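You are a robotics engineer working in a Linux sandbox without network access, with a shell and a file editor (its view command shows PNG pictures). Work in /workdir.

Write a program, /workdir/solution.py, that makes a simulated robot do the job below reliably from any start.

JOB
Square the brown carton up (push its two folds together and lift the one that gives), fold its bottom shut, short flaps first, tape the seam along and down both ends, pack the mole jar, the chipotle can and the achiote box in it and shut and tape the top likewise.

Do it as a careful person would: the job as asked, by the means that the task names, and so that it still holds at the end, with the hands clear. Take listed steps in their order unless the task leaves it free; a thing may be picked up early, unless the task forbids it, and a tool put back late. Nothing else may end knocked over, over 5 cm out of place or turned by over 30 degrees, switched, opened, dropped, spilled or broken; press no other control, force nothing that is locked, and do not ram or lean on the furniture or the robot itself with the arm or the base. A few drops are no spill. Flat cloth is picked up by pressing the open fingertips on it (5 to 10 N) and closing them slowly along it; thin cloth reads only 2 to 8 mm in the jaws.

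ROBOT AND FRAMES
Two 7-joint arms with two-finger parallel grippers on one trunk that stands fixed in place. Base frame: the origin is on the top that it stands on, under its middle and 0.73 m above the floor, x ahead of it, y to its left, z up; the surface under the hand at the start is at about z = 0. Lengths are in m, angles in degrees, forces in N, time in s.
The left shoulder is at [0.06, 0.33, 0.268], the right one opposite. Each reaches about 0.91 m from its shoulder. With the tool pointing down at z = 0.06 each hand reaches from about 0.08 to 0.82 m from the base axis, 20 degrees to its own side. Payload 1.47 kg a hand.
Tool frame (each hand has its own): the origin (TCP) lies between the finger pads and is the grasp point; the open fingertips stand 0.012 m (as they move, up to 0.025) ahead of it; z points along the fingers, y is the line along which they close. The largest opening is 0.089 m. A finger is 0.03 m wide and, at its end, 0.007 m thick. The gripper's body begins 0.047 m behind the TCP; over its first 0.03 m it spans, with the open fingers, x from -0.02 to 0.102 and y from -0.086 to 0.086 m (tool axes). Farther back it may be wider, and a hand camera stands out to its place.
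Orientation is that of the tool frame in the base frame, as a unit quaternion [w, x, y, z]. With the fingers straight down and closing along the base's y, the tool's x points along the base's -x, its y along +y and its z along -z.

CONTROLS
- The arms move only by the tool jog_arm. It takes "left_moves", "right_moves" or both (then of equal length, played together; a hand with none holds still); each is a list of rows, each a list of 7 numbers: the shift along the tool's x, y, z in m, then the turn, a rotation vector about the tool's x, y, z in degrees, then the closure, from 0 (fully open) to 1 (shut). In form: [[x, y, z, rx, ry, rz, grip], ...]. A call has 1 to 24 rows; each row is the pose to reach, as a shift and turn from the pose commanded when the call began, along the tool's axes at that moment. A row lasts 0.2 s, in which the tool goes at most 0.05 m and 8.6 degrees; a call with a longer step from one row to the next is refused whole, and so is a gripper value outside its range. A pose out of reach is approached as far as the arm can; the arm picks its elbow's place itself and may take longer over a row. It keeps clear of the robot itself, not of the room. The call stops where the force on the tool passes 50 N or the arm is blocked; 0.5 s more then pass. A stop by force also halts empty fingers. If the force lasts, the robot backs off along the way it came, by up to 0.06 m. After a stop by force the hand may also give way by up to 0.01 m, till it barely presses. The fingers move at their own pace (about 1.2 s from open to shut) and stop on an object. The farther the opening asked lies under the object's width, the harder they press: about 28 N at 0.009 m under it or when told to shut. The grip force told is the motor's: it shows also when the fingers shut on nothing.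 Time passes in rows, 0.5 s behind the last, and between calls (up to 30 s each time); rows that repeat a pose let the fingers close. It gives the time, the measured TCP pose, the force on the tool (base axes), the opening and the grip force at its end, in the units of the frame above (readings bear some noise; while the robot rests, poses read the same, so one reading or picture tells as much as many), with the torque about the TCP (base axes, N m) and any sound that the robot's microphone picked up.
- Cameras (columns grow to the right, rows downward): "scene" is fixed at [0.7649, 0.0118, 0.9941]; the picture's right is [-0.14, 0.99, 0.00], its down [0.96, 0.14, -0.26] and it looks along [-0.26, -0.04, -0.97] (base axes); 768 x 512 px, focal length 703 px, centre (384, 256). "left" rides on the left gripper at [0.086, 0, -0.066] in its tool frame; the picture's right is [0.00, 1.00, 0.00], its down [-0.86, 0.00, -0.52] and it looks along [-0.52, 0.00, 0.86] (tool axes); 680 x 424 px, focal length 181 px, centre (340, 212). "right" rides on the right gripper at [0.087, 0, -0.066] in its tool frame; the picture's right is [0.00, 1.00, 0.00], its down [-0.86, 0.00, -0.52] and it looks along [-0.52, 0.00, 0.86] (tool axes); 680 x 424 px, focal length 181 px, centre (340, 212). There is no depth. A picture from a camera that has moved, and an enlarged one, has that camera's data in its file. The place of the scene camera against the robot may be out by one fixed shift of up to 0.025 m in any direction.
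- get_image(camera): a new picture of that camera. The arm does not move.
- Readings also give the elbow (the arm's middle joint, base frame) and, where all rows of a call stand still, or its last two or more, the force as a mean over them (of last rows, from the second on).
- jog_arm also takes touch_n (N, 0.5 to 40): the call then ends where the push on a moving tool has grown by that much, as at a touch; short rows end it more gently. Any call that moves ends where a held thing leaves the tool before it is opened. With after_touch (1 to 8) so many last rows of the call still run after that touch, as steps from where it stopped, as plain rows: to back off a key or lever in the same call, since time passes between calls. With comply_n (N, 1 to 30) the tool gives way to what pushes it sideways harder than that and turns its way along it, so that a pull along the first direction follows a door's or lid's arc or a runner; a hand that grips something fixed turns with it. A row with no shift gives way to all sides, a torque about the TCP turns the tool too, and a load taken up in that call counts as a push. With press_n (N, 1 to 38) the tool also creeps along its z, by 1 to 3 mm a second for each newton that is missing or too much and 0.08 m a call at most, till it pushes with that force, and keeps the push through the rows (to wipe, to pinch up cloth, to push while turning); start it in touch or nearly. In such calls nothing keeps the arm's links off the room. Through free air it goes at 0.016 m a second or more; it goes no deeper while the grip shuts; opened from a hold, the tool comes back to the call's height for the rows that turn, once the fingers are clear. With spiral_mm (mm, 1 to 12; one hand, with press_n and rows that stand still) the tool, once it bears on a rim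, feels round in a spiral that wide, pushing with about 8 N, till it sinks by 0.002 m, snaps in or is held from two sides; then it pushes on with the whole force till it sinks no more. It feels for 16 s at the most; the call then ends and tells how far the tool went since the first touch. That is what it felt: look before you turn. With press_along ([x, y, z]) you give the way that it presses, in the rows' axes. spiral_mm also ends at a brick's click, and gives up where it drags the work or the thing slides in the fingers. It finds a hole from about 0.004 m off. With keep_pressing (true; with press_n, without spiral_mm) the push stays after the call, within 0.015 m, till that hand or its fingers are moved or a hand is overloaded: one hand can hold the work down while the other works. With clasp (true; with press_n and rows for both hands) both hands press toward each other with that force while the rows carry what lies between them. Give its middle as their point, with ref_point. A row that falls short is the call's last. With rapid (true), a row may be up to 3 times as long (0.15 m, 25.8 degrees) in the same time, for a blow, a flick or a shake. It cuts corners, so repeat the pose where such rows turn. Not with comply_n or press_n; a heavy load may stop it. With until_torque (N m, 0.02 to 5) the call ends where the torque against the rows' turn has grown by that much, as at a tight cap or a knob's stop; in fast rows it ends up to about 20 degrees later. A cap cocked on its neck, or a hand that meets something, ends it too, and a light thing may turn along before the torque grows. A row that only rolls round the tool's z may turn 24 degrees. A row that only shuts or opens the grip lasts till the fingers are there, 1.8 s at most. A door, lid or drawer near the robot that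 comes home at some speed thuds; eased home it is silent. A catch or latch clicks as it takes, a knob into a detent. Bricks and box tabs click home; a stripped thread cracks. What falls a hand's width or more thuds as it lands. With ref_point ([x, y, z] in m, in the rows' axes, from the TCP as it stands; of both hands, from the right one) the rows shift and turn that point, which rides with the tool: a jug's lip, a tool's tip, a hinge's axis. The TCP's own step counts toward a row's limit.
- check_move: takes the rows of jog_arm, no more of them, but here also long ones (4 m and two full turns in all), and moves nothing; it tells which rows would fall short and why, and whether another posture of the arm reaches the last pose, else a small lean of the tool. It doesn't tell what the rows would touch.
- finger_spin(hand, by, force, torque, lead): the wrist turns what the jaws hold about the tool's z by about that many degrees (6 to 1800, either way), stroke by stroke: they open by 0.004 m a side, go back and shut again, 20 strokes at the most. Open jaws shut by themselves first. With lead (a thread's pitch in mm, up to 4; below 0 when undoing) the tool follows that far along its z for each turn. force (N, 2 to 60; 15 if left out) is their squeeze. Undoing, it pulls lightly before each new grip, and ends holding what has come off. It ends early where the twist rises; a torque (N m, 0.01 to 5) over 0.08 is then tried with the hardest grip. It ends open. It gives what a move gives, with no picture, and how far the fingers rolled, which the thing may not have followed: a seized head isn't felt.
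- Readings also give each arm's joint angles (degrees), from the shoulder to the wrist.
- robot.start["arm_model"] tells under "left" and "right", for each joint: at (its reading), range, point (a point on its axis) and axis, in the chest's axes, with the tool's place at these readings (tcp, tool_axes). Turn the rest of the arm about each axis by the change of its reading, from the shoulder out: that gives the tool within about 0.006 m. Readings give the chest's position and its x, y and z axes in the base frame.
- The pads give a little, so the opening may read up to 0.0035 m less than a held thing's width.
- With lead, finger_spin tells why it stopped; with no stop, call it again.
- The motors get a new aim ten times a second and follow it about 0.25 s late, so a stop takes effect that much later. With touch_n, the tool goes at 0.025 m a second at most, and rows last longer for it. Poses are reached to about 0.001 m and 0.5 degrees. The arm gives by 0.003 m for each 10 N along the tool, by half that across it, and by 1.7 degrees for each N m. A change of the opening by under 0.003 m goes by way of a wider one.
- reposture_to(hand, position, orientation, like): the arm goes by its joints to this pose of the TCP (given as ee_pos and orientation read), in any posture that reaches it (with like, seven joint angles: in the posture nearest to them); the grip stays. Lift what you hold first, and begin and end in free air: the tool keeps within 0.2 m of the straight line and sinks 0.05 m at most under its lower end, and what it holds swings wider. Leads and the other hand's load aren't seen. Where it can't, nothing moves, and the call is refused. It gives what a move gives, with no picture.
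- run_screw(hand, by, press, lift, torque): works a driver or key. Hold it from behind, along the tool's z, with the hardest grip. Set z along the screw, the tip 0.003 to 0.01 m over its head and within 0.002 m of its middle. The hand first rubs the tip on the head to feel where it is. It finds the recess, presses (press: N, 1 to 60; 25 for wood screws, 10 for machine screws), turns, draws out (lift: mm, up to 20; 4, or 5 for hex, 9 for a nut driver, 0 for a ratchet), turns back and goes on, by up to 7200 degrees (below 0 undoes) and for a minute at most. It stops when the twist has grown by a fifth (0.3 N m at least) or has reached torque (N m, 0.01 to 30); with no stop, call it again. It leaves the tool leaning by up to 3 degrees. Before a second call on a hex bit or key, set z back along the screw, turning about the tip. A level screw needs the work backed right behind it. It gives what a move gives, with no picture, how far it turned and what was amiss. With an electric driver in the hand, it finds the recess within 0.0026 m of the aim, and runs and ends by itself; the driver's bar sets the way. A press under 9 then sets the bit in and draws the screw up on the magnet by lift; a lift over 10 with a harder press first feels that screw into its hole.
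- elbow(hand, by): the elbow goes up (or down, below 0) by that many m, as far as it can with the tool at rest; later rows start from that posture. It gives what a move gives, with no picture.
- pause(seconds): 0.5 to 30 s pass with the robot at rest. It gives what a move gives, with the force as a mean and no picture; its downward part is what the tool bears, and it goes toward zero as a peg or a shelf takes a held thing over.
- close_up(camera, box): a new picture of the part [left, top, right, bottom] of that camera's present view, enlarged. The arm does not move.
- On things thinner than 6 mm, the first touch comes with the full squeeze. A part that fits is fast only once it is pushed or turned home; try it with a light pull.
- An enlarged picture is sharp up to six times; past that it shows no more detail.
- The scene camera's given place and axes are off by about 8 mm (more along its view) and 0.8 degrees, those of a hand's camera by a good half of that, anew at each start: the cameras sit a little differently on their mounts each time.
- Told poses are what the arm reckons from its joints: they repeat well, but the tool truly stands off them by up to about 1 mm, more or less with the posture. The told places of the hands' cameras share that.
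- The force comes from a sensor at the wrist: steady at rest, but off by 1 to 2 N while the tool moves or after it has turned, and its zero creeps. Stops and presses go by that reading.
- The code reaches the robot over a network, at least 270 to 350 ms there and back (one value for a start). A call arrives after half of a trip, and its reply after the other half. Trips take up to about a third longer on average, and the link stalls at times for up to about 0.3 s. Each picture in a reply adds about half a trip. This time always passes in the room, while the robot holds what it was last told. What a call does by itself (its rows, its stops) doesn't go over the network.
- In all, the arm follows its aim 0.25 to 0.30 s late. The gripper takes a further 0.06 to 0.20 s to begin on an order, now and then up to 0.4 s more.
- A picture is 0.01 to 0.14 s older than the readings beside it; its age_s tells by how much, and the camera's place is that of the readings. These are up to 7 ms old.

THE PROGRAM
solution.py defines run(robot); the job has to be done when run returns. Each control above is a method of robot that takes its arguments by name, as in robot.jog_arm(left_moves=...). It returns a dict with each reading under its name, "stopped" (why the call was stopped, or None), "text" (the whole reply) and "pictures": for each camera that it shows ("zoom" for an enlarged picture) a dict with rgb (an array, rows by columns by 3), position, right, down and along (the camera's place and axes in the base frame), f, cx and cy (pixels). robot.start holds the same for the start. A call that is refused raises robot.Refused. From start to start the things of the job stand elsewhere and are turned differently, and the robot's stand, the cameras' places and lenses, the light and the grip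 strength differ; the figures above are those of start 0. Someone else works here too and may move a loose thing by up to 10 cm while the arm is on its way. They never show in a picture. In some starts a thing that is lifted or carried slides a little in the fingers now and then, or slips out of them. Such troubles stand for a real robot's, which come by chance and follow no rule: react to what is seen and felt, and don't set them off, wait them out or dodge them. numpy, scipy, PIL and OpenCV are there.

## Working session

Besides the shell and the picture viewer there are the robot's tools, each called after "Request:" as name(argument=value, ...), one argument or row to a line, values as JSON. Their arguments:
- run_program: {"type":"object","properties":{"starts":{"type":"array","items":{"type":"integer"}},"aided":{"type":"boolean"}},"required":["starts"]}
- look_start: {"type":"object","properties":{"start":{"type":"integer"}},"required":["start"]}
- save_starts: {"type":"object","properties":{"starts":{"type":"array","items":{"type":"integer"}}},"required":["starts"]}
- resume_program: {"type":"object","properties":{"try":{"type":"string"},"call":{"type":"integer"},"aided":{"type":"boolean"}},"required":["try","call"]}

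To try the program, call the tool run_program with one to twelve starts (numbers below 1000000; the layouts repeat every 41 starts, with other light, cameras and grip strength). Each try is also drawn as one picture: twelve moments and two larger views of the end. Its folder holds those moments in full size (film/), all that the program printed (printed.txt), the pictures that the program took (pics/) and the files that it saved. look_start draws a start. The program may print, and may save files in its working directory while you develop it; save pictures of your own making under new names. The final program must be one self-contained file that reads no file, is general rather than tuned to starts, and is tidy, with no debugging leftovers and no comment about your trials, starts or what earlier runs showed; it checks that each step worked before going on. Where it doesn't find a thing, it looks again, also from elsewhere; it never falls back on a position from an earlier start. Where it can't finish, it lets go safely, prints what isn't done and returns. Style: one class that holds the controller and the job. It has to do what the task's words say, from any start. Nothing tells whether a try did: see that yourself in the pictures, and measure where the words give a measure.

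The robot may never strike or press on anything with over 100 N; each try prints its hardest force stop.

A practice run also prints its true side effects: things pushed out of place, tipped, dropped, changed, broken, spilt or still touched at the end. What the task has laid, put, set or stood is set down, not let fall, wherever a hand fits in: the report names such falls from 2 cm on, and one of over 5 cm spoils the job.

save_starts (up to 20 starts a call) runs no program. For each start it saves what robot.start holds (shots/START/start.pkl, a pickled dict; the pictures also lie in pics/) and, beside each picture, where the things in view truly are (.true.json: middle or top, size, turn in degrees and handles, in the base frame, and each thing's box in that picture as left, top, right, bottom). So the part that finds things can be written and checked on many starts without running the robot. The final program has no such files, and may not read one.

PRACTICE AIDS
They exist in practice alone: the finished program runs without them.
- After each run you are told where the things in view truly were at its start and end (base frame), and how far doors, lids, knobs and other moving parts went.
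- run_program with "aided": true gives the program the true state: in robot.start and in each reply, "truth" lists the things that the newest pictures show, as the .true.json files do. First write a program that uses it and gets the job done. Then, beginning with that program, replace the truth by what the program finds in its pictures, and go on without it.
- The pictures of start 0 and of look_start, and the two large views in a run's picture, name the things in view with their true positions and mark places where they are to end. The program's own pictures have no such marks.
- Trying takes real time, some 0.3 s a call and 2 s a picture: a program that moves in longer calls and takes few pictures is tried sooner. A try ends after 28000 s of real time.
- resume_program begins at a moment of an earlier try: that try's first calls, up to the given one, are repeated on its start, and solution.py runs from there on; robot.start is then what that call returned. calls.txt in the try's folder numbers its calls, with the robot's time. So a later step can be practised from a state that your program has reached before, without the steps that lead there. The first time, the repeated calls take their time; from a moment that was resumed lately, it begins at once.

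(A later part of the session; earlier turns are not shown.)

```bash
cd /workdir && cat src/a_geom.py src/c_motion.py
```

```text
import cv2
import numpy as np
from scipy import ndimage, optimize
from scipy.spatial.transform import Rotation

HANDS = ("left", "right")
OTHER = {"left": "right", "right": "left"}
X, Y, UP = np.eye(3)


class Trouble(Exception):
    """A step did not work and cannot be mended."""


# ---------------------------------------------------------------- geometry

def vec(*values):
    return np.array(values, float)


def norm(v):
    return np.linalg.norm(v, axis=-1)


def unit(v):
    v = np.asarray(v, float)
    return v / norm(v)[..., None]


def sin(degrees):
    return np.sin(np.radians(degrees))


def cos(degrees):
    return np.cos(np.radians(degrees))


def wrap(degrees, period=360):
    return (degrees + period / 2) % period - period / 2


def heading(v):
    return np.degrees(np.arctan2(v[1], v[0]))


def rot(axis, degrees):
    return Rotation.from_rotvec(unit(axis) * degrees, degrees=True).as_matrix()


def rotvec(R):
    return Rotation.from_matrix(R).as_rotvec(degrees=True)


def frame(z, x):
    """Axes with this z and with x as near to the given one as can be."""
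    z, x = unit(z), np.asarray(x, float)
    x = unit(x - z * (x @ z))
    return np.column_stack([x, np.cross(z, x), z])


def steps_between(a, b, step, turn):
    return max(1, int(np.ceil(max(norm(b[0] - a[0]) / step, norm(rotvec(a[1].T @ b[1])) / turn) - 1e-6)))


def between(a, b, n):
    """n poses (place, axes, grip) that lead evenly from a to b."""
    turn = rotvec(a[1].T @ b[1])
    return [(a[0] + (b[0] - a[0]) * i / n,
             a[1] @ Rotation.from_rotvec(turn * i / n, degrees=True).as_matrix(), b[2]) for i in range(1, n + 1)]


def densify(path, step=0.04, turn=12):
    return [path[0]] + [w for a, b in zip(path, path[1:]) for w in between(a, b, steps_between(a, b, step, turn))]


def block(centre, R, size):
    """An obstacle: a box with these axes."""
    return np.asarray(centre, float), R, np.asarray(size, float) / 2


def gap_to_blocks(centres, radii, blocks):
    """Least distance between balls (..., n, 3) and boxes."""
    gap = np.full(centres.shape[:-2], 1.0)
    for middle, R, half in blocks:
        d = np.abs((centres - middle) @ R) - half
        gap = np.minimum(gap, (norm(np.maximum(d, 0)) + np.minimum(d.max(-1), 0) - radii).min(-1))
    return gap


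def gap_to_balls(centres, radii, others, other_radii):
    square = ((centres ** 2).sum(-1)[..., :, None] + (others ** 2).sum(-1)[..., None, :]
              - 2 * centres @ np.swapaxes(others, -1, -2))
    return (np.sqrt(np.maximum(square, 0)) - radii[:, None] - other_radii).min((-1, -2))


# -------------------------------------------------------------- kinematics

OPENING = 0.0888
TIP = 0.025  # the shut fingertips stand this far ahead of the TCP

# Balls that cover the left arm: link, place from the shoulder with all joints at zero, radius.
# The right arm is its mirror image.
ARM_BALLS = np.array([
    (0, 0, 0, 0, .055), (1, 0, -.088, 0, .058), (1, 0, -.085, .07, .05), (1, 0, -.06, .13, .05),
    (1, 0, 0, .17, .05), (2, .02, 0, .24, .05), (2, .0525, 0, .293, .048), (3, .0525, .075, .293, .048),
    (3, .015, .07, .34, .045), (3, -.025, .045, .39, .045), (3, -.025, 0, .43, .043), (4, -.025, 0, .5, .043),
    (4, -.025, .06, .555, .036), (4, -.025, .06, .635, .042), (5, -.025, 0, .635, .043),
    (5, -.065, 0, .635, .043), (5, -.105, 0, .63, .048), (5, -.101, 0, .69, .044)])


def hand_balls(grip):
    """Balls (x, y, z, radius in the tool frame) that cover a gripper and its camera."""
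    half, tip = OPENING / 2 * (1 - grip), TIP - 0.013 * (1 - grip) ** 2
    balls = [(0, 0, -.155, .044), (-.044, 0, -.088, .019), (-.044, 0, -.11, .019),
             (.087, 0, -.077, .021), (.06, 0, -.105, .012)]
    for s in (-1, 1):
        balls += [(0, s * .028, -.068, .026), (0, s * .024, -.095, .03), (0, s * .014, -.125, .037),
                  (0, s * (half + .004), tip - .032, .015), (0, s * (half + .008), tip - .052, .015),
                  (0, s * (.036 + .77 * half), -.052 - .3 * half, .017)]
        balls += [(x, s * (half + .003), tip - .007, .007) for x in (-.008, .008)]
    return np.array(balls)


class Arm:
    """Kinematics of one arm, for many postures (n, 7) at once."""

    def __init__(self, model, chest):
        self.at, self.range = np.array(model["at"]), np.array(model["range"]).T
        self.points, self.axes = np.array(model["point"]) + chest, unit(model["axis"])
        self.tcp = np.array(model["tcp"]) + chest
        self.tool = Rotation.from_matrix(np.array(model["tool_axes"]).T).as_matrix()
        self.skew = np.cross(np.eye(3)[None], self.axes[:, None])
        self.link, self.radii = ARM_BALLS[:, 0].astype(int), ARM_BALLS[:, 4]
        R, t = self.links(np.zeros((1, 7)))
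        places = self.points[0] + ARM_BALLS[:, 1:4] * (1, np.sign(self.points[0, 1]), 1)
        self.local = np.einsum("sji,sj->si", R[0, self.link], places - t[0, self.link])

    def links(self, q):
        angle = (q - self.at)[..., None, None]
        R = np.eye(3) + sin(angle) * self.skew + (1 - cos(angle)) * (self.skew @ self.skew)
        t = self.points - np.einsum("nkij,kj->nki", R, self.points)
        for k in range(1, 7):
            t[:, k] = t[:, k - 1] + np.einsum("nij,nj->ni", R[:, k - 1], t[:, k])
            R[:, k] = R[:, k - 1] @ R[:, k]
        return R, t

    def pose(self, q):
        R, t = self.links(q)
        return R[:, 6] @ self.tcp + t[:, 6], R[:, 6] @ self.tool

    def balls(self, q):
        R, t = self.links(q)
        return np.einsum("nsij,sj->nsi", R[:, self.link], self.local) + t[:, self.link]

    def solve(self, q, place, axes, rounds):
        """Moves the postures to a tool pose by the least joint motion; also gives what is left of the error."""
        for k in range(rounds + 1):
            R, t = self.links(q)
            tcp = R[:, 6] @ self.tcp + t[:, 6]
            twist = Rotation.from_matrix(axes @ np.swapaxes(R[:, 6] @ self.tool, 1, 2)).as_rotvec()
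            error = np.hstack([place - tcp, twist])
            if k == rounds or np.abs(error).max() < 3e-4:
                break
            spin = np.einsum("nkij,kj->nki", R, self.axes)
            lever = tcp[:, None] - np.einsum("nkij,kj->nki", R, self.points) - t
            Jt = np.concatenate([np.cross(spin, lever), spin], 2)
            dq = np.degrees(Jt @ np.linalg.solve(np.swapaxes(Jt, 1, 2) @ Jt + 2e-5 * np.eye(6), error[..., None]))[..., 0]
            dq *= np.minimum(1, 25 / (np.abs(dq).max(1, keepdims=True) + 1e-9))
            q = np.clip(q + dq, *self.range)
        return q, np.abs(error).max(1)

    def postures(self, place, axes, near, rng, tries=120):
        """Distinct postures that reach a tool pose."""
        seeds = rng.uniform([-100, -60, -110, 40, -170, -70, -170], [100, 70, 110, 150, 170, 130, 170], (tries, 7))
        q, error = self.solve(np.vstack([near, near + rng.normal(0, 20, (15, 7)), seeds]), place, axes, 22)
        q = q[error < 1e-3]
        return q[np.sort(np.unique(np.round(q / 14), axis=0, return_index=True)[1])]

    def slack(self, q):
        """Degrees left to the nearest joint limit, or to a stretched elbow."""
        return np.minimum(np.minimum(q - self.range[0], self.range[1] - q).min(-1), q[..., 3] - 30)


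class Packer:
    """Drives both arms and does the job."""

    def __init__(self, robot):
        self.robot, self.reply = robot, robot.start
        self.rng = np.random.default_rng(0)
        self.arm = {h: Arm(robot.start["arm_model"][h], np.array(robot.start["chest position"])) for h in HANDS}
        self.aim = {h: (*self.measured(h), 0.0) for h in HANDS}  # commanded place, axes and grip
        self.load = {h: np.zeros((0, 4)) for h in HANDS}  # balls round what a hand holds, in its tool frame
        self.things = {}  # name: obstacle blocks

    # ------------------------------------------------------------ readings

    def measured(self, hand):
        w, x, y, z = self.reply[hand + "_orientation"]
        return np.array(self.reply[hand + "_ee_pos"]), Rotation.from_quat([x, y, z, w]).as_matrix()

    def joints(self, hand):
        return np.array(self.reply[hand + "_joint angles"])

    def force(self, hand):
        return np.array(self.reply.get(hand + "_mean force", self.reply[hand + "_wrist_force"]))

    def width(self, hand):
        return self.reply[hand + "_gripper_width"]

    # -------------------------------------------------------------- moving

    def move(self, paths, step=0.04, turn=7.5, **options):
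        """Plays paths {hand: [(place, axes, grip), ...]} together. Tells whether they ran to their end."""
        rows, last = {h: [] for h in paths}, dict(self.aim)
        for goals in zip(*paths.values()):
            n = max(steps_between(last[h], goal, step, turn) for h, goal in zip(paths, goals))
            for h, goal in zip(paths, goals):
                rows[h] += between(last[h], goal, n)
                last[h] = goal
        total = len(next(iter(rows.values())))
        size = int(np.ceil(total / np.ceil(total / 22)))
        for first in range(0, total, size):
            moves = {}
            for h in rows:
                p0, R0, _ = self.aim[h]
                moves[h + "_moves"] = [np.r_[R0.T @ (p - p0), rotvec(R0.T @ R), g].tolist()
                                       for p, R, g in rows[h][first:first + size]]
            self.reply = self.robot.jog_arm(**moves, **options)
            astray = False
            for h in rows:
                goal, (p, R) = rows[h][first:first + size][-1], self.measured(h)
                give = norm(self.force(h))
                off = norm(goal[0] - p) > 0.006 + 0.0012 * give or norm(rotvec(goal[1].T @ R)) > 3 + 0.4 * give
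                self.aim[h] = (p, R, goal[2]) if off or self.reply["stopped"] or "press_n" in options else goal
                astray |= off and "press_n" not in options
            if self.reply["stopped"]:
                self.settle()
            if astray or self.reply["stopped"]:
                print("halt", list(paths), astray, (self.reply["stopped"] or "")[8:100])  # DEV
                return False
        return True

    def settle(self):
        """After a stop, both hands are commanded to stay where they are."""
        self.aim = {h: (*self.measured(h), self.aim[h][2]) for h in HANDS}

    def go(self, hand, place=None, axes=None, grip=None, **options):
        goal = tuple(old if new is None else new for old, new in zip(self.aim[hand], (place, axes, grip)))
        return self.move({hand: [goal]}, **options)

    def shift(self, hand, by, **options):
        return self.go(hand, self.aim[hand][0] + by, **options)

    # ------------------------------------------------------------ planning

    def blocks(self, but=()):
        return [b for name, blocks in self.things.items() if name not in but for b in blocks]

    def body(self, hand, q, grip):
        """Centres and radii of the balls round an arm, its hand and its load."""
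        arm, tool = self.arm[hand], np.vstack([hand_balls(grip), self.load[hand]])
        p, R = arm.pose(q)
        return (np.concatenate([arm.balls(q), p[:, None] + tool[:, :3] @ np.swapaxes(R, 1, 2)], 1),
                np.r_[arm.radii, tool[:, 3]])

    def standing(self, hand):
        centres, radii = self.body(hand, self.joints(hand)[None], self.aim[hand][2])
        return centres[0], radii

    def hand_gap(self, hand, path, but=()):
        """How near a hand and its load come to the things along a path."""
        path = densify(path)
        tools = [np.vstack([hand_balls(g), self.load[hand]]) for _, _, g in path]
        centres = np.array([p + tool[:, :3] @ R.T for (p, R, _), tool in zip(path, tools)])
        return gap_to_blocks(centres, tools[0][:, 3], self.blocks(but)).min()

    def follow(self, hand, q, path, avoid=None):
        """Tracks a path from each posture. Gives their marks (above 0: it can be done) and their tracks."""
        arm, tracks, worst = self.arm[hand], [], np.zeros(len(q))
        for p, R, _ in densify(path):
            new, error = arm.solve(q, p, R, 3)
            worst = np.maximum(worst, np.maximum(error / 0.004, np.abs(new - q).max(1) / 45))
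            tracks.append(new)
            q = new
        tracks = np.stack(tracks, 1)
        balls = arm.balls(tracks.reshape(-1, 7))
        gap = gap_to_blocks(balls, arm.radii, self.blocks())
        if avoid is not None:
            gap = np.minimum(gap, gap_to_balls(balls, arm.radii, *avoid) - 0.01)
        gap, slack = gap.reshape(len(q), -1).min(1), arm.slack(tracks).min(1)
        mark = np.minimum(np.minimum((gap - 0.005) / 0.05, (slack - 3) / 25), 1)
        return np.where(worst > 1, np.minimum(mark, 0) - np.log(np.maximum(worst, 1)), mark), tracks

    def plan(self, hand, path, avoid=None, tries=120):
        """The best posture to begin a path in: its mark and its track."""
        now = self.joints(hand)
        q = self.arm[hand].postures(path[0][0], path[0][1], now, self.rng, tries)
        if not len(q):
            return -9.0, None
        marks, tracks = self.follow(hand, q, path, avoid)
        elbow = self.arm[hand].balls(q)[:, 6, 2]
        best = np.argmax(marks - 0.0006 * norm(q - now) + 0.6 * elbow - 0.0008 * np.abs(q[:, 2]))
        return marks[best], tracks[best]

    def route(self, hand, goal):
        """Postures by which an arm gets to a goal through free air."""
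        arm, grip, start = self.arm[hand], self.aim[hand][2], self.joints(hand)
        blocks, other, own = self.blocks(), self.standing(OTHER[hand]), len(ARM_BALLS)

        def gaps(q):
            centres, radii = self.body(hand, q, grip)
            foot = [block(arm.points[0] - 0.15 * UP, np.eye(3), (0.11, 0.11, 0.3))]
            return np.minimum.reduce([gap_to_blocks(centres, radii, blocks), gap_to_balls(centres, radii, *other) - 0.01,
                                      gap_to_blocks(centres[:, own - 4:], radii[own - 4:], foot),
                                      gap_to_balls(centres[:, own - 3:], radii[own - 3:], centres[:, :7], radii[:7]),
                                      gap_to_balls(centres[:, own + 1:], radii[own + 1:], centres[:, 7:12], radii[7:12]) + 0.01])

        ends = gaps(np.array([start, goal])) - 0.003

        def free(a, b):
            q = np.linspace(a, b, int(np.abs(b - a).max() / 3) + 2)
            need = np.minimum(0.03, np.minimum(ends[0] + 0.0005 * norm(q - start), ends[1] + 0.0005 * norm(q - goal)))
            return (gaps(q) >= need).all()

        def chain(tree, k):
            return [] if k < 0 else chain(tree, tree[k][1]) + [tree[k][0]]

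        if free(start, goal):
            return [goal]
        trees = [(start, -1)], [(goal, -1)]
        for tree in trees:  # straight up is the likeliest way out
            p, R = arm.pose(tree[0][0][None])
            for rise in (0.06, 0.13, 0.22):
                q = arm.solve(tree[-1][0][None], p[0] + rise * UP, R[0], 8)[0][0]
                if free(tree[-1][0], q):
                    tree.append((q, len(tree) - 1))
        pairs = [(i, j) for i in range(len(trees[0])) for j in range(len(trees[1]))]
        for attempt in range(1500):
            for i, j in pairs:
                if free(trees[0][i][0], trees[1][j][0]):
                    way, short = chain(trees[0], i) + chain(trees[1], j)[::-1], []
                    while len(way) > 1:
                        way = way[next(k for k in range(len(way) - 1, 0, -1) if k == 1 or free(way[0], way[k])):]
                        short.append(way[0])
                    return short
            side, pairs = attempt % 2, []
            target = start + (goal - start) * self.rng.random() + self.rng.normal(0, 20 + attempt / 25, 7)
            target = np.clip(target, arm.range[0] + 8, arm.range[1] - 8)
            k = int(np.argmin([norm(q - target) for q, _ in trees[side]]))
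            origin = trees[side][k][0]
            q = origin + (target - origin) * min(1, self.rng.uniform(20, 90) / norm(target - origin))
            if q[3] > 35 and free(origin, q):
                trees[side].append((q, k))
                mate = int(np.argmin([norm(w - q) for w, _ in trees[1 - side]]))
                pairs = [(mate, len(trees[1]) - 1) if side else (len(trees[0]) - 1, mate)]
        raise Trouble(f"there is no free way for the {hand} arm")

    def swing(self, hand, q, depth=0):
        """Goes to a posture along the straight line between the joint angles."""
        way = np.linspace(self.joints(hand), q, 15)
        p, R = self.arm[hand].pose(way)
        bulge = norm(p - np.linspace(p[0], p[-1], 15)).max()
        if depth >= 3 or (bulge < 0.12 and p[:, 2].min() > min(p[0, 2], p[-1, 2]) - 0.03):
            try:
                self.reply = self.robot.reposture_to(
                    hand=hand, position=p[-1].tolist(), like=q.tolist(),
                    orientation=np.roll(Rotation.from_matrix(R[-1]).as_quat(), 1).tolist())
                self.aim[hand] = (*self.measured(hand), self.aim[hand][2])
                if self.reply["stopped"]:
                    self.settle()
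                if np.abs(q - self.joints(hand)).max() > 8 or self.reply["stopped"]: print("swing", hand, q.round(), self.joints(hand), self.reply["stopped"])  # DEV
                return
            except self.robot.Refused as refusal:
                print("refused", hand, depth, q.round(), refusal)  # DEV
                if depth >= 3:
                    if not self.move({hand: [(a, b, self.aim[hand][2]) for a, b in zip(p[2::3], R[2::3])]}):
                        raise Trouble(f"the {hand} arm cannot get on: {refusal}")
                    return
        self.swing(hand, way[7], depth + 1)
        self.swing(hand, q, depth + 1)

    def reach(self, hand, path, avoid=None):
        """Brings a hand to the first pose of a path, in a posture that suits all of it."""
        mark, track = self.plan(hand, path, avoid or self.standing(OTHER[hand]))
        print("reach", hand, round(mark, 2), None if track is None else track[0].round())  # DEV
        if mark < -0.2:
            raise Trouble(f"the {hand} arm has no room to work")
        if abs(path[0][2] - self.aim[hand][2]) > 0.02:
            self.go(hand, grip=path[0][2])
        for q in self.route(hand, track[0]):
            self.swing(hand, q)
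        self.move({hand: path[:1]})
```

```bash
cd /workdir && cat build.py dev/harness.py dev/common.py dev/mock.py
```

```text
"""build.py [exp.py]: dev solution = src/*.py + dev harness + experiment; 'final' strips DEV lines."""
import glob,sys,re
src=''.join(open(f).read() for f in sorted(glob.glob('/workdir/src/*.py')))
if sys.argv[1]=='final':
    src=''.join(l for l in src.splitlines(True) if '# DEV' not in l)
else:
    src+=open('/workdir/dev/harness.py').read()+open(sys.argv[1]).read()
open('/workdir/solution.py','w').write(src)
compile(src,'solution.py','exec')


import sys, pickle
sys.path.insert(0, '/workdir/dev'); sys.path.insert(0, '/workdir')
from lib import Log, proj, V, lookat, readlog
import tab
np.set_printoptions(precision=3, suppress=True, linewidth=160)
class Dev(Packer):
    """Packer with logging, state snapshots (for resume) and truth helpers."""
    def __init__(s, robot, start=None, state=None):
        r = Log(robot); r.start = dict(robot.start)
        if 'left_ee_pos' not in r.start: r.start = dict(r.pause(seconds=0.5))
        r.start.setdefault('arm_model', pickle.load(open('/workdir/shots/0/start.pkl', 'rb'))['arm_model'])
        Packer.__init__(s, r)
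        if state:
            d = pickle.load(open('/workdir/runs/%s/state_%s.pkl' % state, 'rb')); r.n += d.pop('n'); s.__dict__.update(d)
        elif start is not None: s.true_world(tab.truth(start))
    def mark(s, name):
        d = {k: v for k, v in s.__dict__.items() if k not in ('robot', 'reply', 'arm')}; d['n'] = s.robot.n; d['_reply'] = {k: v for k, v in s.reply.items() if k != 'pictures'}
        pickle.dump(d, open('state_%s.pkl' % name, 'wb')); print('MARK', name, s.robot.n, 't=%.0f' % s.reply['time'])
    def true_world(s, T):
        I = np.eye(3)
        s.things['table'] = [block([.4, 0, -.05], I, [2, 2, .1])]
        s.things['room'] = [block([.3, -.75, .5], I, [2, .2, 2]), block([.3, .96, .1], I, [1.2, 1, .26]), block([0, 0, .5], I, [.08, .08, 1]), block([-.3, 0, .5], I, [.2, 3, 2])]
        t = T['carton leaflet']; R = rot(UP, t['yaw'] - 90); c = V(*t['centre'][:2], 0)
        s.things['leaflet'] = [block(c + R @ V(.03, 0, .13), R @ rot(Y, -26), [.01, .42, .3])]
        for n, k in (('red tape gun', 'gun'), ('aluminum tray', 'tray'), ('mole jar', 'jar'), ('chipotle can', 'can'), ('achiote box', 'box')):
            if n in T: s.things[k] = [block(T[n]['centre'], rot(UP, T[n]['yaw']), T[n]['size'])]
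    def truth(s, cams=('scene',)):
        T = {}
        for c in cams:
            for t in s.robot.get_image(camera=c).get('truth', []): T[t['name'].replace('brown carton ', '')] = t
        return T
    def show(s, tag='', cams=('scene',)):
        T = s.truth(cams); w = [t['now'] if 'back' not in n else round(180 - t['now'], 1) for n, t in T.items() if 'wall' in n]
        print(tag, 'wall', w[:1], ' '.join('%s%s=%.0f' % (n[0].upper(), n.split()[1][0], t['now']) for n, t in sorted(T.items()) if 'flap' in n and abs(t['now']) > 1), T.get('inside', {}).get('top'), T.get('inside', {}).get('yaw'), 'F', s.force('left').round(1), s.force('right').round(1))
        return T
    def ft(s, tag='', h='right'):
        x = [l for l in s.reply['text'].split('\n') if not l.startswith(('left', 'right', 'chest', 'time', 'stopped', 'hardest', 'stops so'))]
        print(tag, s.measured(h)[0], s.force(h).round(1), s.reply[h + '_torque'], s.force(OTHER[h]).round(1), *x)
    def peek(s, cam, P, half):
        if cam == 'scene': c = s.__dict__.get('_sc') or s.robot.get_image(camera=cam)['pictures'][cam]; s._sc = c
        else:
            p, R = s.measured(cam); c = dict(position=p + R @ V(.086, 0, -.066), right=R[:, 1], down=R @ V(-.856, 0, -.517), along=R @ V(-.517, 0, .856), f=181, cx=340, cy=212)
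        u = proj(c, P); r = half * c['f'] / ((np.array(P) - c['position']) @ c['along'])
        box = [max(0, int(u[0] - 1.6 * r)), max(0, int(u[1] - r)), min(int(2 * c['cx']), int(u[0] + 1.6 * r)), min(int(2 * c['cy']), int(u[1] + r))]
        try: return s.robot.close_up(camera=cam, box=box)
        except s.robot.Refused as e: print('peek', box, e)
SIDE={'left':1,'right':-1}
def poke(h,P,u,lean,g=1.,tilt=0):
    out=SIDE[h]*u
    R=rot(u,-tilt)@frame(-UP*cos(lean)-out*sin(lean),out)
    return (P-R@V(0,0,TIP-.013*(1-g)**2),R,g)
def both(b,ps,**k): return b.move({h:[p[h] for p in ps] for h in HANDS},**k)
ROLLER=V(-.191,-.033,.008)
GUNBALLS=np.array([(-.188,-.034,.008,.03),(-.084,.026,.008,.058),(-.14,-.025,.008,.03),(.1,0,.008,.02),(.06,0,.008,.02),(-.04,0,.008,.03)])
NONE=(np.array([[0,0,5.]]),np.array([.01]))
def gunpose(c,u,s,z,tilt,lat=0):
    a=np.cross(u,UP); R=rot(a,-tilt)@frame(a,UP)
    return (c+s*u+z*UP+lat*a-R@ROLLER,R,1.)
def gft(b,tag,u):
    """force on gun less weight in (along, lateral, up); moment about lateral axis"""
    a=np.cross(u,UP); F=b.force('right')+4.1*UP; G=b.force('left')
    x=[l for l in b.reply['text'].split('\n') if not l.startswith(('left','right','chest','time','stopped','hardest','stops so'))]
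    print(tag,'R(%.1f %.1f %.1f) M%.2f w%.1f L(%.1f %.1f %.1f)'%(F@u,F@a,F[2],np.array(b.reply['right_torque'])@a,1e3*b.width('right'),G@u,G@a,G[2]),*x)
def sideview(b,h,cam,P,half=.05):
    best=None
    for yaw in (-40,0,40):
      for pitch in (-25,0,25):
        for spin in range(0,360,45):
            Rc=frame(P-cam,UP if abs(unit(P-cam)[2])<.9 else X)@rot(UP,spin)@rot(X,yaw)@rot(Y,pitch); R=Rc@rot(Y,31.1); w=(cam-R@V(.086,0,-.066),R,1.)
            gap=b.hand_gap(h,[w]); tool=hand_balls(1.)
            gap=min(gap,gap_to_balls(w[0]+tool[:,:3]@R.T,tool[:,3],*b.standing(OTHER[h]))-.01)
            if gap>.012:
                m=b.plan(h,[w],b.standing(OTHER[h]),30)[0]-abs(yaw)/200-abs(pitch)/200
                if best is None or m>best[0]: best=m,w
    b.reach(h,[best[1]]); b.peek(h,P,half)
"""Kinematic stand-in for the robot (no contacts). python3 dev/mock.py START [run call]"""
import sys,pickle,runpy,os,numpy as np
sys.path.insert(0,'/workdir/dev'); sys.path.insert(0,'/workdir')
from scipy.spatial.transform import Rotation as Rot
import lib
class Mock:
    class Refused(Exception): pass
    def __init__(s,ns,start,reply=None):
        s.start=pickle.load(open(f'/workdir/shots/{start}/start.pkl','rb')); s.ns=ns
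        if reply: s.start.update({k:v for k,v in reply.items() if k!='truth'})
        H=('left','right'); s.arm={h:ns['Arm'](s.start['arm_model'][h],np.array([0,0,.268])) for h in H}
        s.q={h:np.array([s.start[h+'_joint angles']]) for h in H}; s.g={h:0 for h in H}; s.t=0
        s.cmd={h:[x[0] for x in s.arm[h].pose(s.q[h])] for h in H}; s.start.update(s.rep())
    def rep(s,stopped=None):
        o=dict(stopped=stopped,text='',time=s.t,pictures=s.start['pictures'])
        for h in s.q:
            p,R=s.arm[h].pose(s.q[h]); o[h+'_ee_pos']=p[0].tolist(); o[h+'_orientation']=np.roll(Rot.from_matrix(R[0]).as_quat(),1).tolist()
            o[h+'_joint angles']=s.q[h][0].tolist(); o[h+'_wrist_force']=[0,0,0.]; o[h+'_torque']=[0,0,0.]; o[h+'_gripper_width']=.0888*(1-s.g[h]); o[h+'_gripper_force']=0
        return o
    def jog_arm(s,**k):
        for h in s.q:
            p0,R0=s.cmd[h]
            for r in k.get(h+'_moves',[]):
                p=p0+R0@r[:3]; R=R0@Rot.from_rotvec(r[3:6],degrees=True).as_matrix()
                s.q[h]=s.arm[h].solve(s.q[h],p,R,6)[0]; s.cmd[h]=p,R; s.g[h]=r[6]
        s.t+=1; return s.rep()
    def reposture_to(s,hand,position,orientation,like):
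        s.q[hand]=np.array([like]); s.cmd[hand]=[x[0] for x in s.arm[hand].pose(s.q[hand])]; return s.rep()
    def pause(s,**k): return s.rep()
    get_image=close_up=pause
if __name__=='__main__':
    os.makedirs('/tmp/mock',exist_ok=True); os.chdir('/tmp/mock')
    ns=runpy.run_path('/workdir/solution.py'); rep=None
    if len(sys.argv)>2: rep=pickle.load(open('/workdir/runs/%s/state_%s.pkl'%tuple(sys.argv[2:4]),'rb'))['_reply']
    ns['run'](Mock(ns,int(sys.argv[1]),rep))
```

```bash
cd /workdir && cat dev/lib.py dev/exp_stand.py dev/exp_fold.py dev/exp_long.py dev/exp_tape.py
```

```text
import numpy as np, pickle
from scipy.spatial.transform import Rotation as Rot
HANDS=('left','right')
np.set_printoptions(precision=4,suppress=True,linewidth=160)
def q2R(q): return Rot.from_quat([q[1],q[2],q[3],q[0]]).as_matrix()
def unit(v): v=np.asarray(v,float); return v/np.linalg.norm(v)
def V(*a): return np.array(a,float)
def rot(axis,deg): return Rot.from_rotvec(unit(axis)*np.radians(deg)).as_matrix()
def rotvec(R): return np.degrees(Rot.from_matrix(R).as_rotvec())
def frame(z,x):
    z=unit(z); x=np.asarray(x,float); x=unit(x-z*(x@z)); return np.column_stack([x,np.cross(z,x),z])
def proj(c,P):
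    d=np.asarray(P,float)-c['position']; z=d@c['along']
    return np.stack([c['cx']+c['f']*(d@c['right'])/z,c['cy']+c['f']*(d@c['down'])/z],-1)
UP=V(0,0,1)
class B:
    def __init__(s,robot):
        s.r=robot; s.o=robot.start; s.p={}; s.R={}; s.T={}
        if 'left_ee_pos' not in s.o: s.o=robot.pause(seconds=0.5)
        for h in HANDS: s.sync(h)
        s.g={h:(1. if s.o[h+'_gripper_force']>5 else float(np.clip(1-s.o[h+'_gripper_width']/0.0888,0,1))) for h in HANDS}
    def sync(s,h):
        s.p[h]=np.array(s.o[h+'_ee_pos']); s.R[h]=q2R(s.o[h+'_orientation'])
    def F(s,h): return np.array(s.o[h+'_wrist_force'])
    def move(s,step=.04,turn=7.5,**kw):
        """paths: left=/right= lists of (p,R,g)"""
        paths={h:kw.pop(h) for h in HANDS if h in kw}
        paths={h:([w] if isinstance(w,tuple) else w) for h,w in paths.items()}
        cur={h:(s.p[h],s.R[h],s.g[h]) for h in paths}; rows={h:[] for h in paths}
        for k in range(len(next(iter(paths.values())))):
            nxt={}; n=1
            for h in paths:
                w=tuple(paths[h][k])+(None,)*3
                nxt[h]=tuple(cur[h][i] if w[i] is None else (np.array(w[i],float) if i<2 else w[i]) for i in range(3))
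                n=max(n,int(np.ceil(np.linalg.norm(nxt[h][0]-cur[h][0])/step-1e-6)),int(np.ceil(np.linalg.norm(rotvec(cur[h][1].T@nxt[h][1]))/turn-1e-6)))
            for h in paths:
                w=np.radians(rotvec(cur[h][1].T@nxt[h][1]))
                rows[h]+=[(cur[h][0]+(nxt[h][0]-cur[h][0])*i/n,cur[h][1]@Rot.from_rotvec(w*i/n).as_matrix(),nxt[h][2]) for i in range(1,n+1)]
            cur=nxt
        N=len(next(iter(rows.values())))
        for a in range(0,N,22):
            args={h+'_moves':[[*map(float,s.R[h].T@(p-s.p[h])),*map(float,rotvec(s.R[h].T@R)),float(g)] for p,R,g in rows[h][a:a+22]] for h in rows}
            s.o=s.r.jog_arm(**args,**kw)
            for h in rows:
                s.p[h],s.R[h],s.g[h]=rows[h][a:a+22][-1]
                e=np.linalg.norm(s.p[h]-s.o[h+'_ee_pos']); ea=np.linalg.norm(rotvec(s.R[h].T@q2R(s.o[h+'_orientation'])))
                if s.o['stopped'] or 'press_n' in kw or e>0.008 or ea>4:
                    if not s.o['stopped'] and 'press_n' not in kw: print('short',h,e,ea,s.o['text'].split('time:')[0])
                    s.sync(h)
            if s.o['stopped']:
                print('stopped:',s.o['stopped'][8:95]); return False
        return True
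    def go(s,h,p=None,R=None,g=None,**kw): return s.move(**{h:(p,R,g)},**kw)
    def truth(s,cams=('scene',)):
        s.T={}
        for c in cams:
            o=s.r.get_image(camera=c)
            for t in o.get('truth',[]): s.T[t['name'].replace('brown carton ','')]=t
        return s.T
    def show(s,tag='',cams=('scene',)):
        T=s.truth(cams)
        print(tag,'t=%.0f'%s.o['time'],{''.join(w[:2] for w in n.split()[:2]):t['now'] for n,t in T.items() if 'now' in t and ('flap' in n or 'wall' in n)},T.get('inside',{}).get('top'),T.get('inside',{}).get('yaw'),'FL',s.F('left'),'FR',s.F('right'))
    def zoom(s,cam,P,half):
        c=s.r.get_image(camera=cam)['pictures'][cam]
        u=proj(c,P); d=(np.array(P)-c['position'])@c['along']; r=half*c['f']/d
        H,W=c['rgb'].shape[:2]
        box=[max(0,int(u[0]-1.6*r)),max(0,int(u[1]-r)),min(W,int(u[0]+1.6*r)),min(H,int(u[1]+r))]
        return s.r.close_up(camera=cam,box=box)

def skew(v): return np.array([[0,-v[2],v[1]],[v[2],0,-v[0]],[-v[1],v[0],0.]])
class Arm:
    def __init__(s,m,chest=(0,0,.268)):
        s.at=np.array(m['at']); s.lim=np.array(m['range']); s.pt=np.array(m['point'])+chest
        s.ax=np.array([unit(a) for a in m['axis']]); s.tcp=np.array(m['tcp'])+chest
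        s.R0=Rot.from_matrix(np.array(m['tool_axes']).T).as_matrix()
        s.K=np.array([skew(a) for a in s.ax]); s.K2=s.K@s.K
    def fk(s,q):
        t=np.radians(q-s.at); Rs=np.eye(3)+np.sin(t)[:,None,None]*s.K+(1-np.cos(t))[:,None,None]*s.K2
        R=np.eye(3); p=np.zeros(3); P=np.empty((7,3)); A=np.empty((7,3))
        for i in range(7):
            P[i]=R@s.pt[i]+p; A[i]=R@s.ax[i]; R=R@Rs[i]; p=P[i]-R@s.pt[i]
        return R@s.tcp+p,R@s.R0,P,A
    def ik(s,q,p,R,n=30,W=None):
        q=np.array(q,float); W=np.ones(7) if W is None else W
        for _ in range(n):
            p0,R0,P,A=s.fk(q); e=np.r_[p-p0,Rot.from_matrix(R@R0.T).as_rotvec()]
            if np.abs(e).max()<1e-4: break
            J=np.vstack([np.cross(A,p0-P).T,A.T])
            dq=np.degrees((W*J).T@np.linalg.solve((J*W)@J.T+1e-5*np.eye(6),e))
            q=np.clip(q+dq*min(1,15/np.abs(dq).max()),*s.lim.T)
        return q,np.abs(e).max()
class Log:
    def __init__(s,r): s._r=r; s.start=r.start; s.Refused=r.Refused; s.f=open('log.pkl','wb'); s.n=0; s.put('start',{},r.start)
    def put(s,n,k,o): pickle.dump((n,k,{a:b for a,b in o.items() if a!='pictures'}),s.f); s.f.flush()
    def __getattr__(s,n):
        def f(**k):
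            o=getattr(s._r,n)(**k); s.n+=1; s.put(n,k,o); return o
        return f
def readlog(d):
    f=open(d+'/log.pkl','rb'); L=[]
    try:
        while 1: L.append(pickle.load(f))
    except EOFError: return L
_d=pickle.load(open('/workdir/shots/0/start.pkl','rb'))
ARM={h:Arm(_d['arm_model'][h]) for h in HANDS}
def nominal(h,p,R,pref=None):
    A=ARM[h]; sg=-1 if h=='left' else 1; p=np.array(p,float)
    w=p-.25*R[:,2]; az=np.degrees(np.arctan2(w[1]-A.pt[0][1],w[0]-.06)); best=None
    for q5 in (0,-90,90):
      for q7 in (-120,0,120):
        q=V(sg*az,10,0,100,q5,70,q7)
        for k in range(6):
            q,e=A.ik(q,p,R,60,V(1,1,.02,1,1,1,1))
            if k<5: q[2]*=.3
        c=e*1e4+abs(q[2])+.3*abs(q[4])+.1*abs(q[6])
        if best is None or c<best[0]: best=(c,q,e)
    return best[1]
def R2q(R):
    q=Rot.from_matrix(R).as_quat(); return [float(q[3]),*map(float,q[:3])]
def repost(b,h,p,R,q=None):
    q=nominal(h,p,R) if q is None else q
    b.o=b.r.reposture_to(hand=h,position=list(map(float,p)),orientation=R2q(R),like=list(map(float,q))); b.sync(h)
    if b.o['stopped'] or np.abs(q-b.o[h+'_joint angles']).max()>5: print('repost',h,q.round(),b.o[h+'_joint angles'],b.o['stopped'])
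def loadpic(f):
    import json; from PIL import Image
    c={k:np.array(v) if isinstance(v,list) else v for k,v in json.load(open(f[:-4]+'.json')).items()}; c['rgb']=np.array(Image.open(f).convert('RGB')); return c
def plane_view(c,o,eu,ev,w,h,res):
    import cv2
    U,W=np.meshgrid((np.arange(int(w/res))+.5)*res-w/2,(np.arange(int(h/res))+.5)*res-h/2)
    uv=proj(c,np.array(o)+U[...,None]*np.array(eu)+W[...,None]*np.array(ev)).astype(np.float32)-.5
    return cv2.remap(c['rgb'],uv[...,0],uv[...,1],cv2.INTER_LINEAR)
def grid(im,res,step=.01):
    import cv2
    o=im.copy(); H,W=im.shape[:2]
    for k in range(-60,61):
        col=(0,255,255) if k%5 else (0,0,255)
        x=int(W/2+k*step/res); y=int(H/2+k*step/res)
        cv2.line(o,(x,0),(x,H),col); cv2.line(o,(0,y),(W,y),col)
    o=cv2.addWeighted(im,.7,o,.3,0); cv2.circle(o,(W//2,H//2),4,(255,0,255)); return o
def lookat(cam,P,up):
    """tool pose that puts the hand camera at cam looking at P with tool x toward up"""
    a=unit(np.array(P)-cam); Rc=frame(a,up); R=Rc@rot([0,1,0],31.1)
    return np.array(cam)-R@V(.086,0,-.066),R
SIDE={'left':1,'right':-1}
G=1.
PAD=V(-.015,0,.016)
def hold(h,P,u,roll,lean=0):
    """side of the fingertips against a fold at P"""
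    out=SIDE[h]*u
    R=rot(u,-roll)@frame(-UP*cos(lean)-out*sin(lean),out)
    return (P-R@PAD,R,G)
def run(robot):
    b=Dev(robot,27)
    M=V(.55,-.075,0); M2=V(.55,-.075,0); u=Y; a=X
    r0=-20; r1=55; ln=12
    def pair(L,zl,zr,roll,lean=0,M=M):
        w=np.sqrt(L*L-(zl-zr)**2)/2
        return {'left':hold('left',M+w*u+zl*UP,u,roll,lean),'right':hold('right',M-w*u+zr*UP,u,roll,lean)}
    def both(ps,**k): return b.move({h:[p[h] for p in ps] for h in HANDS},**k)
    def span(): return norm(np.subtract(*[b.measured(h)[0]+b.measured(h)[1]@PAD for h in HANDS]))
    pre=[pair(.44,.08,.08,r0),pair(.44,.015,.015,r0),pair(.37,.17,.17,r1,ln,M2),pair(.29,.15,.15,r1,ln,M2)]
    for h in HANDS: b.reach(h,[p[h] for p in pre])
    z=.0105
    both([pair(.44,z,z,r0)]); b.ft('low'); both([pair(.395,z,z,r0)],step=.004); b.show('clamp %.3f'%span()); b.mark('clamp')
    both([pair(.395,.08,z,r0)],step=.01); s0=span()
    for L in np.arange(.375,.34,-.004):
        both([pair(L,.08,z,r0)]); print('%.3f %.3f'%(L,span()),b.force('left'))
        if span()<s0-.005: break
    b.show('pop')
    L=span()-.007
    both([pair(L,.08,z,r0)],step=.01); b.show('ease %.3f'%span()); b.mark('pop')
    b.peek('right',b.aim['right'][0],.04); b.peek('left',b.aim['left'][0],.04)
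    def at(f):
        r=(r1-r0)*f; LL=L+(.362-L)*f; off=.05+.05*f
        zz=.157*sin(r)+off*cos(r)+.015
        return pair(LL,zz,zz,r0+r,ln*f,M+(M2-M)*f)
    both([at(f) for f in (.15,.3,.5)],step=.02); b.show('half %.3f'%span())
    both([at(f) for f in (.7,.85,1)],step=.02); b.show('turn %.3f'%span())
    b.peek('right',b.aim['right'][0],.04); b.peek('left',b.aim['left'][0],.04)
    z=.153
    both([pair(.33,z,z,r1,ln,M2)],step=.008); b.show('down %.3f'%span()); b.mark('down')
    for L in (.295,.27):
        both([pair(L,z,z,r1,ln,M2)],step=.005); b.show('%.3f'%span())
    both([pair(.40,z,z,r1,ln,M2)],step=.008); T=b.show('free'); b.mark('free')
SIDE={'left':1,'right':-1}
def poke(h,P,u,lean,g=1.,tilt=0):
    out=SIDE[h]*u
    R=rot(u,-tilt)@frame(-UP*cos(lean)-out*sin(lean),out)
    return (P-R@V(0,0,TIP-.013*(1-g)**2),R,g)
def both(b,ps,**k): return b.move({h:[p[h] for p in ps] for h in HANDS},**k)
def run(robot):
    b=Dev(robot,state=('016_start27','free'))
    T=b.show('start')
    Pl,Pr=V(*T['right bottom flap']['centre'][:2],0),V(*T['left bottom flap']['centre'][:2],0)
    c0=(Pl+Pr)/2; yaw0=heading(Pl-Pr); th0=T['left wall']['now']
    b.things['carton']=[block(c0+.137*UP,rot(UP,yaw0),(.31,.17,.274))]
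    def pinch(c,yaw,th,z,g):
        u=rot(UP,yaw)@X; w=rot(UP,yaw+th-180)@X
        return {h:(c+SIDE[h]*.122*u+z*UP,frame(-UP,w),g) for h in HANDS}
    c=V(.53,-.075,0); u=Y; a=X
    path=[pinch(c0,yaw0,th0,.32,.5),pinch(c0,yaw0,th0,.24,.5),pinch(c,90,127,.24,1),pinch(c,90,90,.32,.5),{h:poke(h,c+SIDE[h]*.15*u+.25*UP,u,15) for h in HANDS},{h:poke(h,c+SIDE[h]*.05*u+.2*UP,u,35) for h in HANDS}]
    both(b,[{h:(b.aim[h][0]+.12*UP+.03*SIDE[h]*Y,b.aim[h][1],.5) for h in HANDS}])
    for h in HANDS: b.reach(h,[p[h] for p in path],avoid=(np.array([[0,0,5.]]),np.array([.01])))
    both(b,[pinch(c0,yaw0,th0,.24,.5)]); both(b,[pinch(c0,yaw0,th0,.24,1)]); b.show('pinch %.4f %.4f'%(b.width('left'),b.width('right')))
    both(b,[pinch(c0,yaw0,th0,.243,1)]+[pinch(c0+(c-c0)*f,yaw0+(90-yaw0)*f,th0+(126-th0)*f,.243,1) for f in np.linspace(.1,1,10)]); b.show('over')
    both(b,[pinch(c,90,90,.24,1)]); b.show('back'); b.ft()
    both(b,[pinch(c,90,90,.24,.5)]); both(b,[pinch(c,90,90,.32,.5)]); b.show('free'); b.mark('square')
    def short(phi,r=.068,off=.012,lean=15):
        return {h:poke(h,c+SIDE[h]*u*(.122-r*sin(phi)+off*cos(phi))+UP*(.1835+r*cos(phi)+.004*sin(phi)),u,lean) for h in HANDS}
    both(b,[{h:poke(h,c+SIDE[h]*.17*u+.3*UP,u,15) for h in HANDS},short(0,off=.04)])
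    both(b,[short(p) for p in range(0,46,15)],step=.01); b.show('45')
    both(b,[short(p,r=.06) for p in range(60,91,15)],step=.01); b.show('90')
    both(b,[short(p,r=.06) for p in (105,120,130)],step=.01); b.show('130')
    both(b,[{h:poke(h,c+SIDE[h]*.09*u+.31*UP,u,15) for h in HANDS}]); b.show('shorts'); b.mark('shorts')
    def long(phi,r=.066,off=.009,st=0,up=0):
        return {h:poke(h,c-SIDE[h]*a*(.087-r*sin(phi)+off*cos(phi))+UP*(up+.1875+r*cos(phi)+.011*sin(phi))+SIDE[h]*u*st,u,35) for h in HANDS}
    both(b,[long(0,off=.035,up=.06,st=.03),long(0,off=.035)])
    both(b,[long(p) for p in range(0,46,15)],step=.01); b.show('45')
    both(b,[long(60,.055,st=.005),long(75,.05,st=.015),long(90,.045,st=.025)],step=.01); b.show('90'); b.mark('held')
    both(b,[long(90,.045,st=.025,up=.08)]); b.show('longs'); b.mark('longs')
SIDE={'left':1,'right':-1}
def poke(h,P,u,lean,g=1.,tilt=0):
    out=SIDE[h]*u
    R=rot(u,-tilt)@frame(-UP*cos(lean)-out*sin(lean),out)
    return (P-R@V(0,0,TIP-.013*(1-g)**2),R,g)
def both(b,ps,**k): return b.move({h:[p[h] for p in ps] for h in HANDS},**k)
def run(robot):
    b=Dev(robot,state=('018_start27','shorts'))
    c=V(.53,-.077,0); u=Y; a=X
    def long(phi,r=.07,off=.009,st=0,up=0):
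        return {h:poke(h,c-SIDE[h]*a*(.087-r*sin(phi)+off*cos(phi))+UP*(up+.1875+r*cos(phi)+.011*sin(phi))+SIDE[h]*u*st,u,35) for h in HANDS}
    both(b,[long(0,off=.035,up=.06,st=.06)]); both(b,[long(0,off=.035)])
    both(b,[long(p) for p in range(0,46,15)],step=.01); b.show('45')
    both(b,[long(60,.06,st=.005),long(75,.055,st=.015),long(90,.05,st=.025)],step=.01); b.show('90'); b.mark('held')
    both(b,[long(60,.06,st=.005),long(30),long(10)],step=.01); b.show('free')
    both(b,[long(30),long(60,.06,st=.005),long(75,.055,st=.03),long(90,.05,st=.06)],step=.01); b.show('90')
    P=c+.06*u+(.1875+.011)*UP
    b.move({'left':[poke('left',P-a*.037*(1-f)+UP*.003*f,u,35,1-.76*f,-0+5) for f in np.linspace(.1,1,10)]}); b.show('open')
    b.move({'left':[poke('left',P-.006*UP,u,35,.24)]},step=.002); b.show('hold')
    b.shift('right',V(0,-.06,.1)); b.show('one'); b.mark('one'); b.peek('scene',P,.12)
SIDE={'left':1,'right':-1}
def poke(h,P,u,lean,g=1.,tilt=0):
    out=SIDE[h]*u
    R=rot(u,-tilt)@frame(-UP*cos(lean)-out*sin(lean),out)
    return (P-R@V(0,0,TIP-.013*(1-g)**2),R,g)
def both(b,ps,**k): return b.move({h:[p[h] for p in ps] for h in HANDS},**k)
ROLLER=V(-.191,-.033,.008)
GUNBALLS=np.array([(-.188,-.034,.008,.03),(-.084,.026,.008,.058),(-.14,-.025,.008,.03),(.1,0,.008,.02),(.06,0,.008,.02),(-.04,0,.008,.03)])
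NONE=(np.array([[0,0,5.]]),np.array([.01]))
def gunpose(c,u,s,z,tilt,lat=0):
    a=np.cross(u,UP); R=rot(a,-tilt)@frame(a,UP)
    return (c+s*u+z*UP+lat*a-R@ROLLER,R,1.)
def gft(b,tag,u):
    """force on gun less weight in (along, lateral, up); moment about lateral axis"""
    a=np.cross(u,UP); F=b.force('right')+4.1*UP; G=b.force('left')
    x=[l for l in b.reply['text'].split('\n') if not l.startswith(('left','right','chest','time','stopped','hardest','stops so'))]
    print(tag,'R(%.1f %.1f %.1f) M%.2f w%.1f L(%.1f %.1f %.1f)'%(F@u,F@a,F[2],np.array(b.reply['right_torque'])@a,1e3*b.width('right'),G@u,G@a,G[2]),*x)
def sideview(b,h,cam,P,half=.05):
    best=None
    for yaw in (-40,0,40):
      for pitch in (-25,0,25):
        for spin in range(0,360,45):
            Rc=frame(P-cam,UP if abs(unit(P-cam)[2])<.9 else X)@rot(UP,spin)@rot(X,yaw)@rot(Y,pitch); R=Rc@rot(Y,31.1); w=(cam-R@V(.086,0,-.066),R,1.)
            gap=b.hand_gap(h,[w]); tool=hand_balls(1.)
            gap=min(gap,gap_to_balls(w[0]+tool[:,:3]@R.T,tool[:,3],*b.standing(OTHER[h]))-.01)
            if gap>.012:
                m=b.plan(h,[w],b.standing(OTHER[h]),30)[0]-abs(yaw)/200-abs(pitch)/200
                if best is None or m>best[0]: best=m,w
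    b.reach(h,[best[1]]); b.peek(h,P,half)
def run(robot):
    b=Dev(robot,state=('020_start27','ready'))
    c=V(.547,-.082,0); u=rot(UP,81.5)@X; a=np.cross(u,UP)
    def g(s,z,t,**k): b.move({'right':[gunpose(c,u,s,z,t)]},step=.005,**k); gft(b,'%.3f %.3f %d'%(s,z,t),u)
    b.shift('left',-.005*UP,step=.002)
    g(-.138,.135,0); g(-.125,.135,0); g(-.125,.178,0); b.show()
    g(-.14,.182,0); g(-.135,.21,0); g(-.106,.208,0); b.mark('hop'); g(-.106,.198,0)
    for s in (-.1,-.09,-.08,-.07,-.06,-.03): g(s,.198,0)
    b.show()
    for i in range(2): b.shift('left',V(0,.06,.05))
    b.shift('left',V(0,.15,.05))
    g(0,.198,15); g(.04,.197,45); b.show()
    P=c-.07*u+.1895*UP
    R=frame(-UP,-u)
    b.reach('left',[(P+.06*UP,R,1),(P+.02*UP,R,1)])
    b.go('left',P+.019*UP,step=.004); b.show('hold'); b.mark('hold')
    g(.08,.197,48); g(.112,.197,48); g(.12,.208,48); g(.142,.205,50); g(.145,.178,50); b.show(); g(.132,.178,50); g(.131,.16,50); g(.131,.135,50); b.show(); b.mark('down')
    b.peek('scene',c+.19*UP,.12)
    g(.134,.135,42); g(.136,.135,35); g(.138,.135,28); b.show()
```

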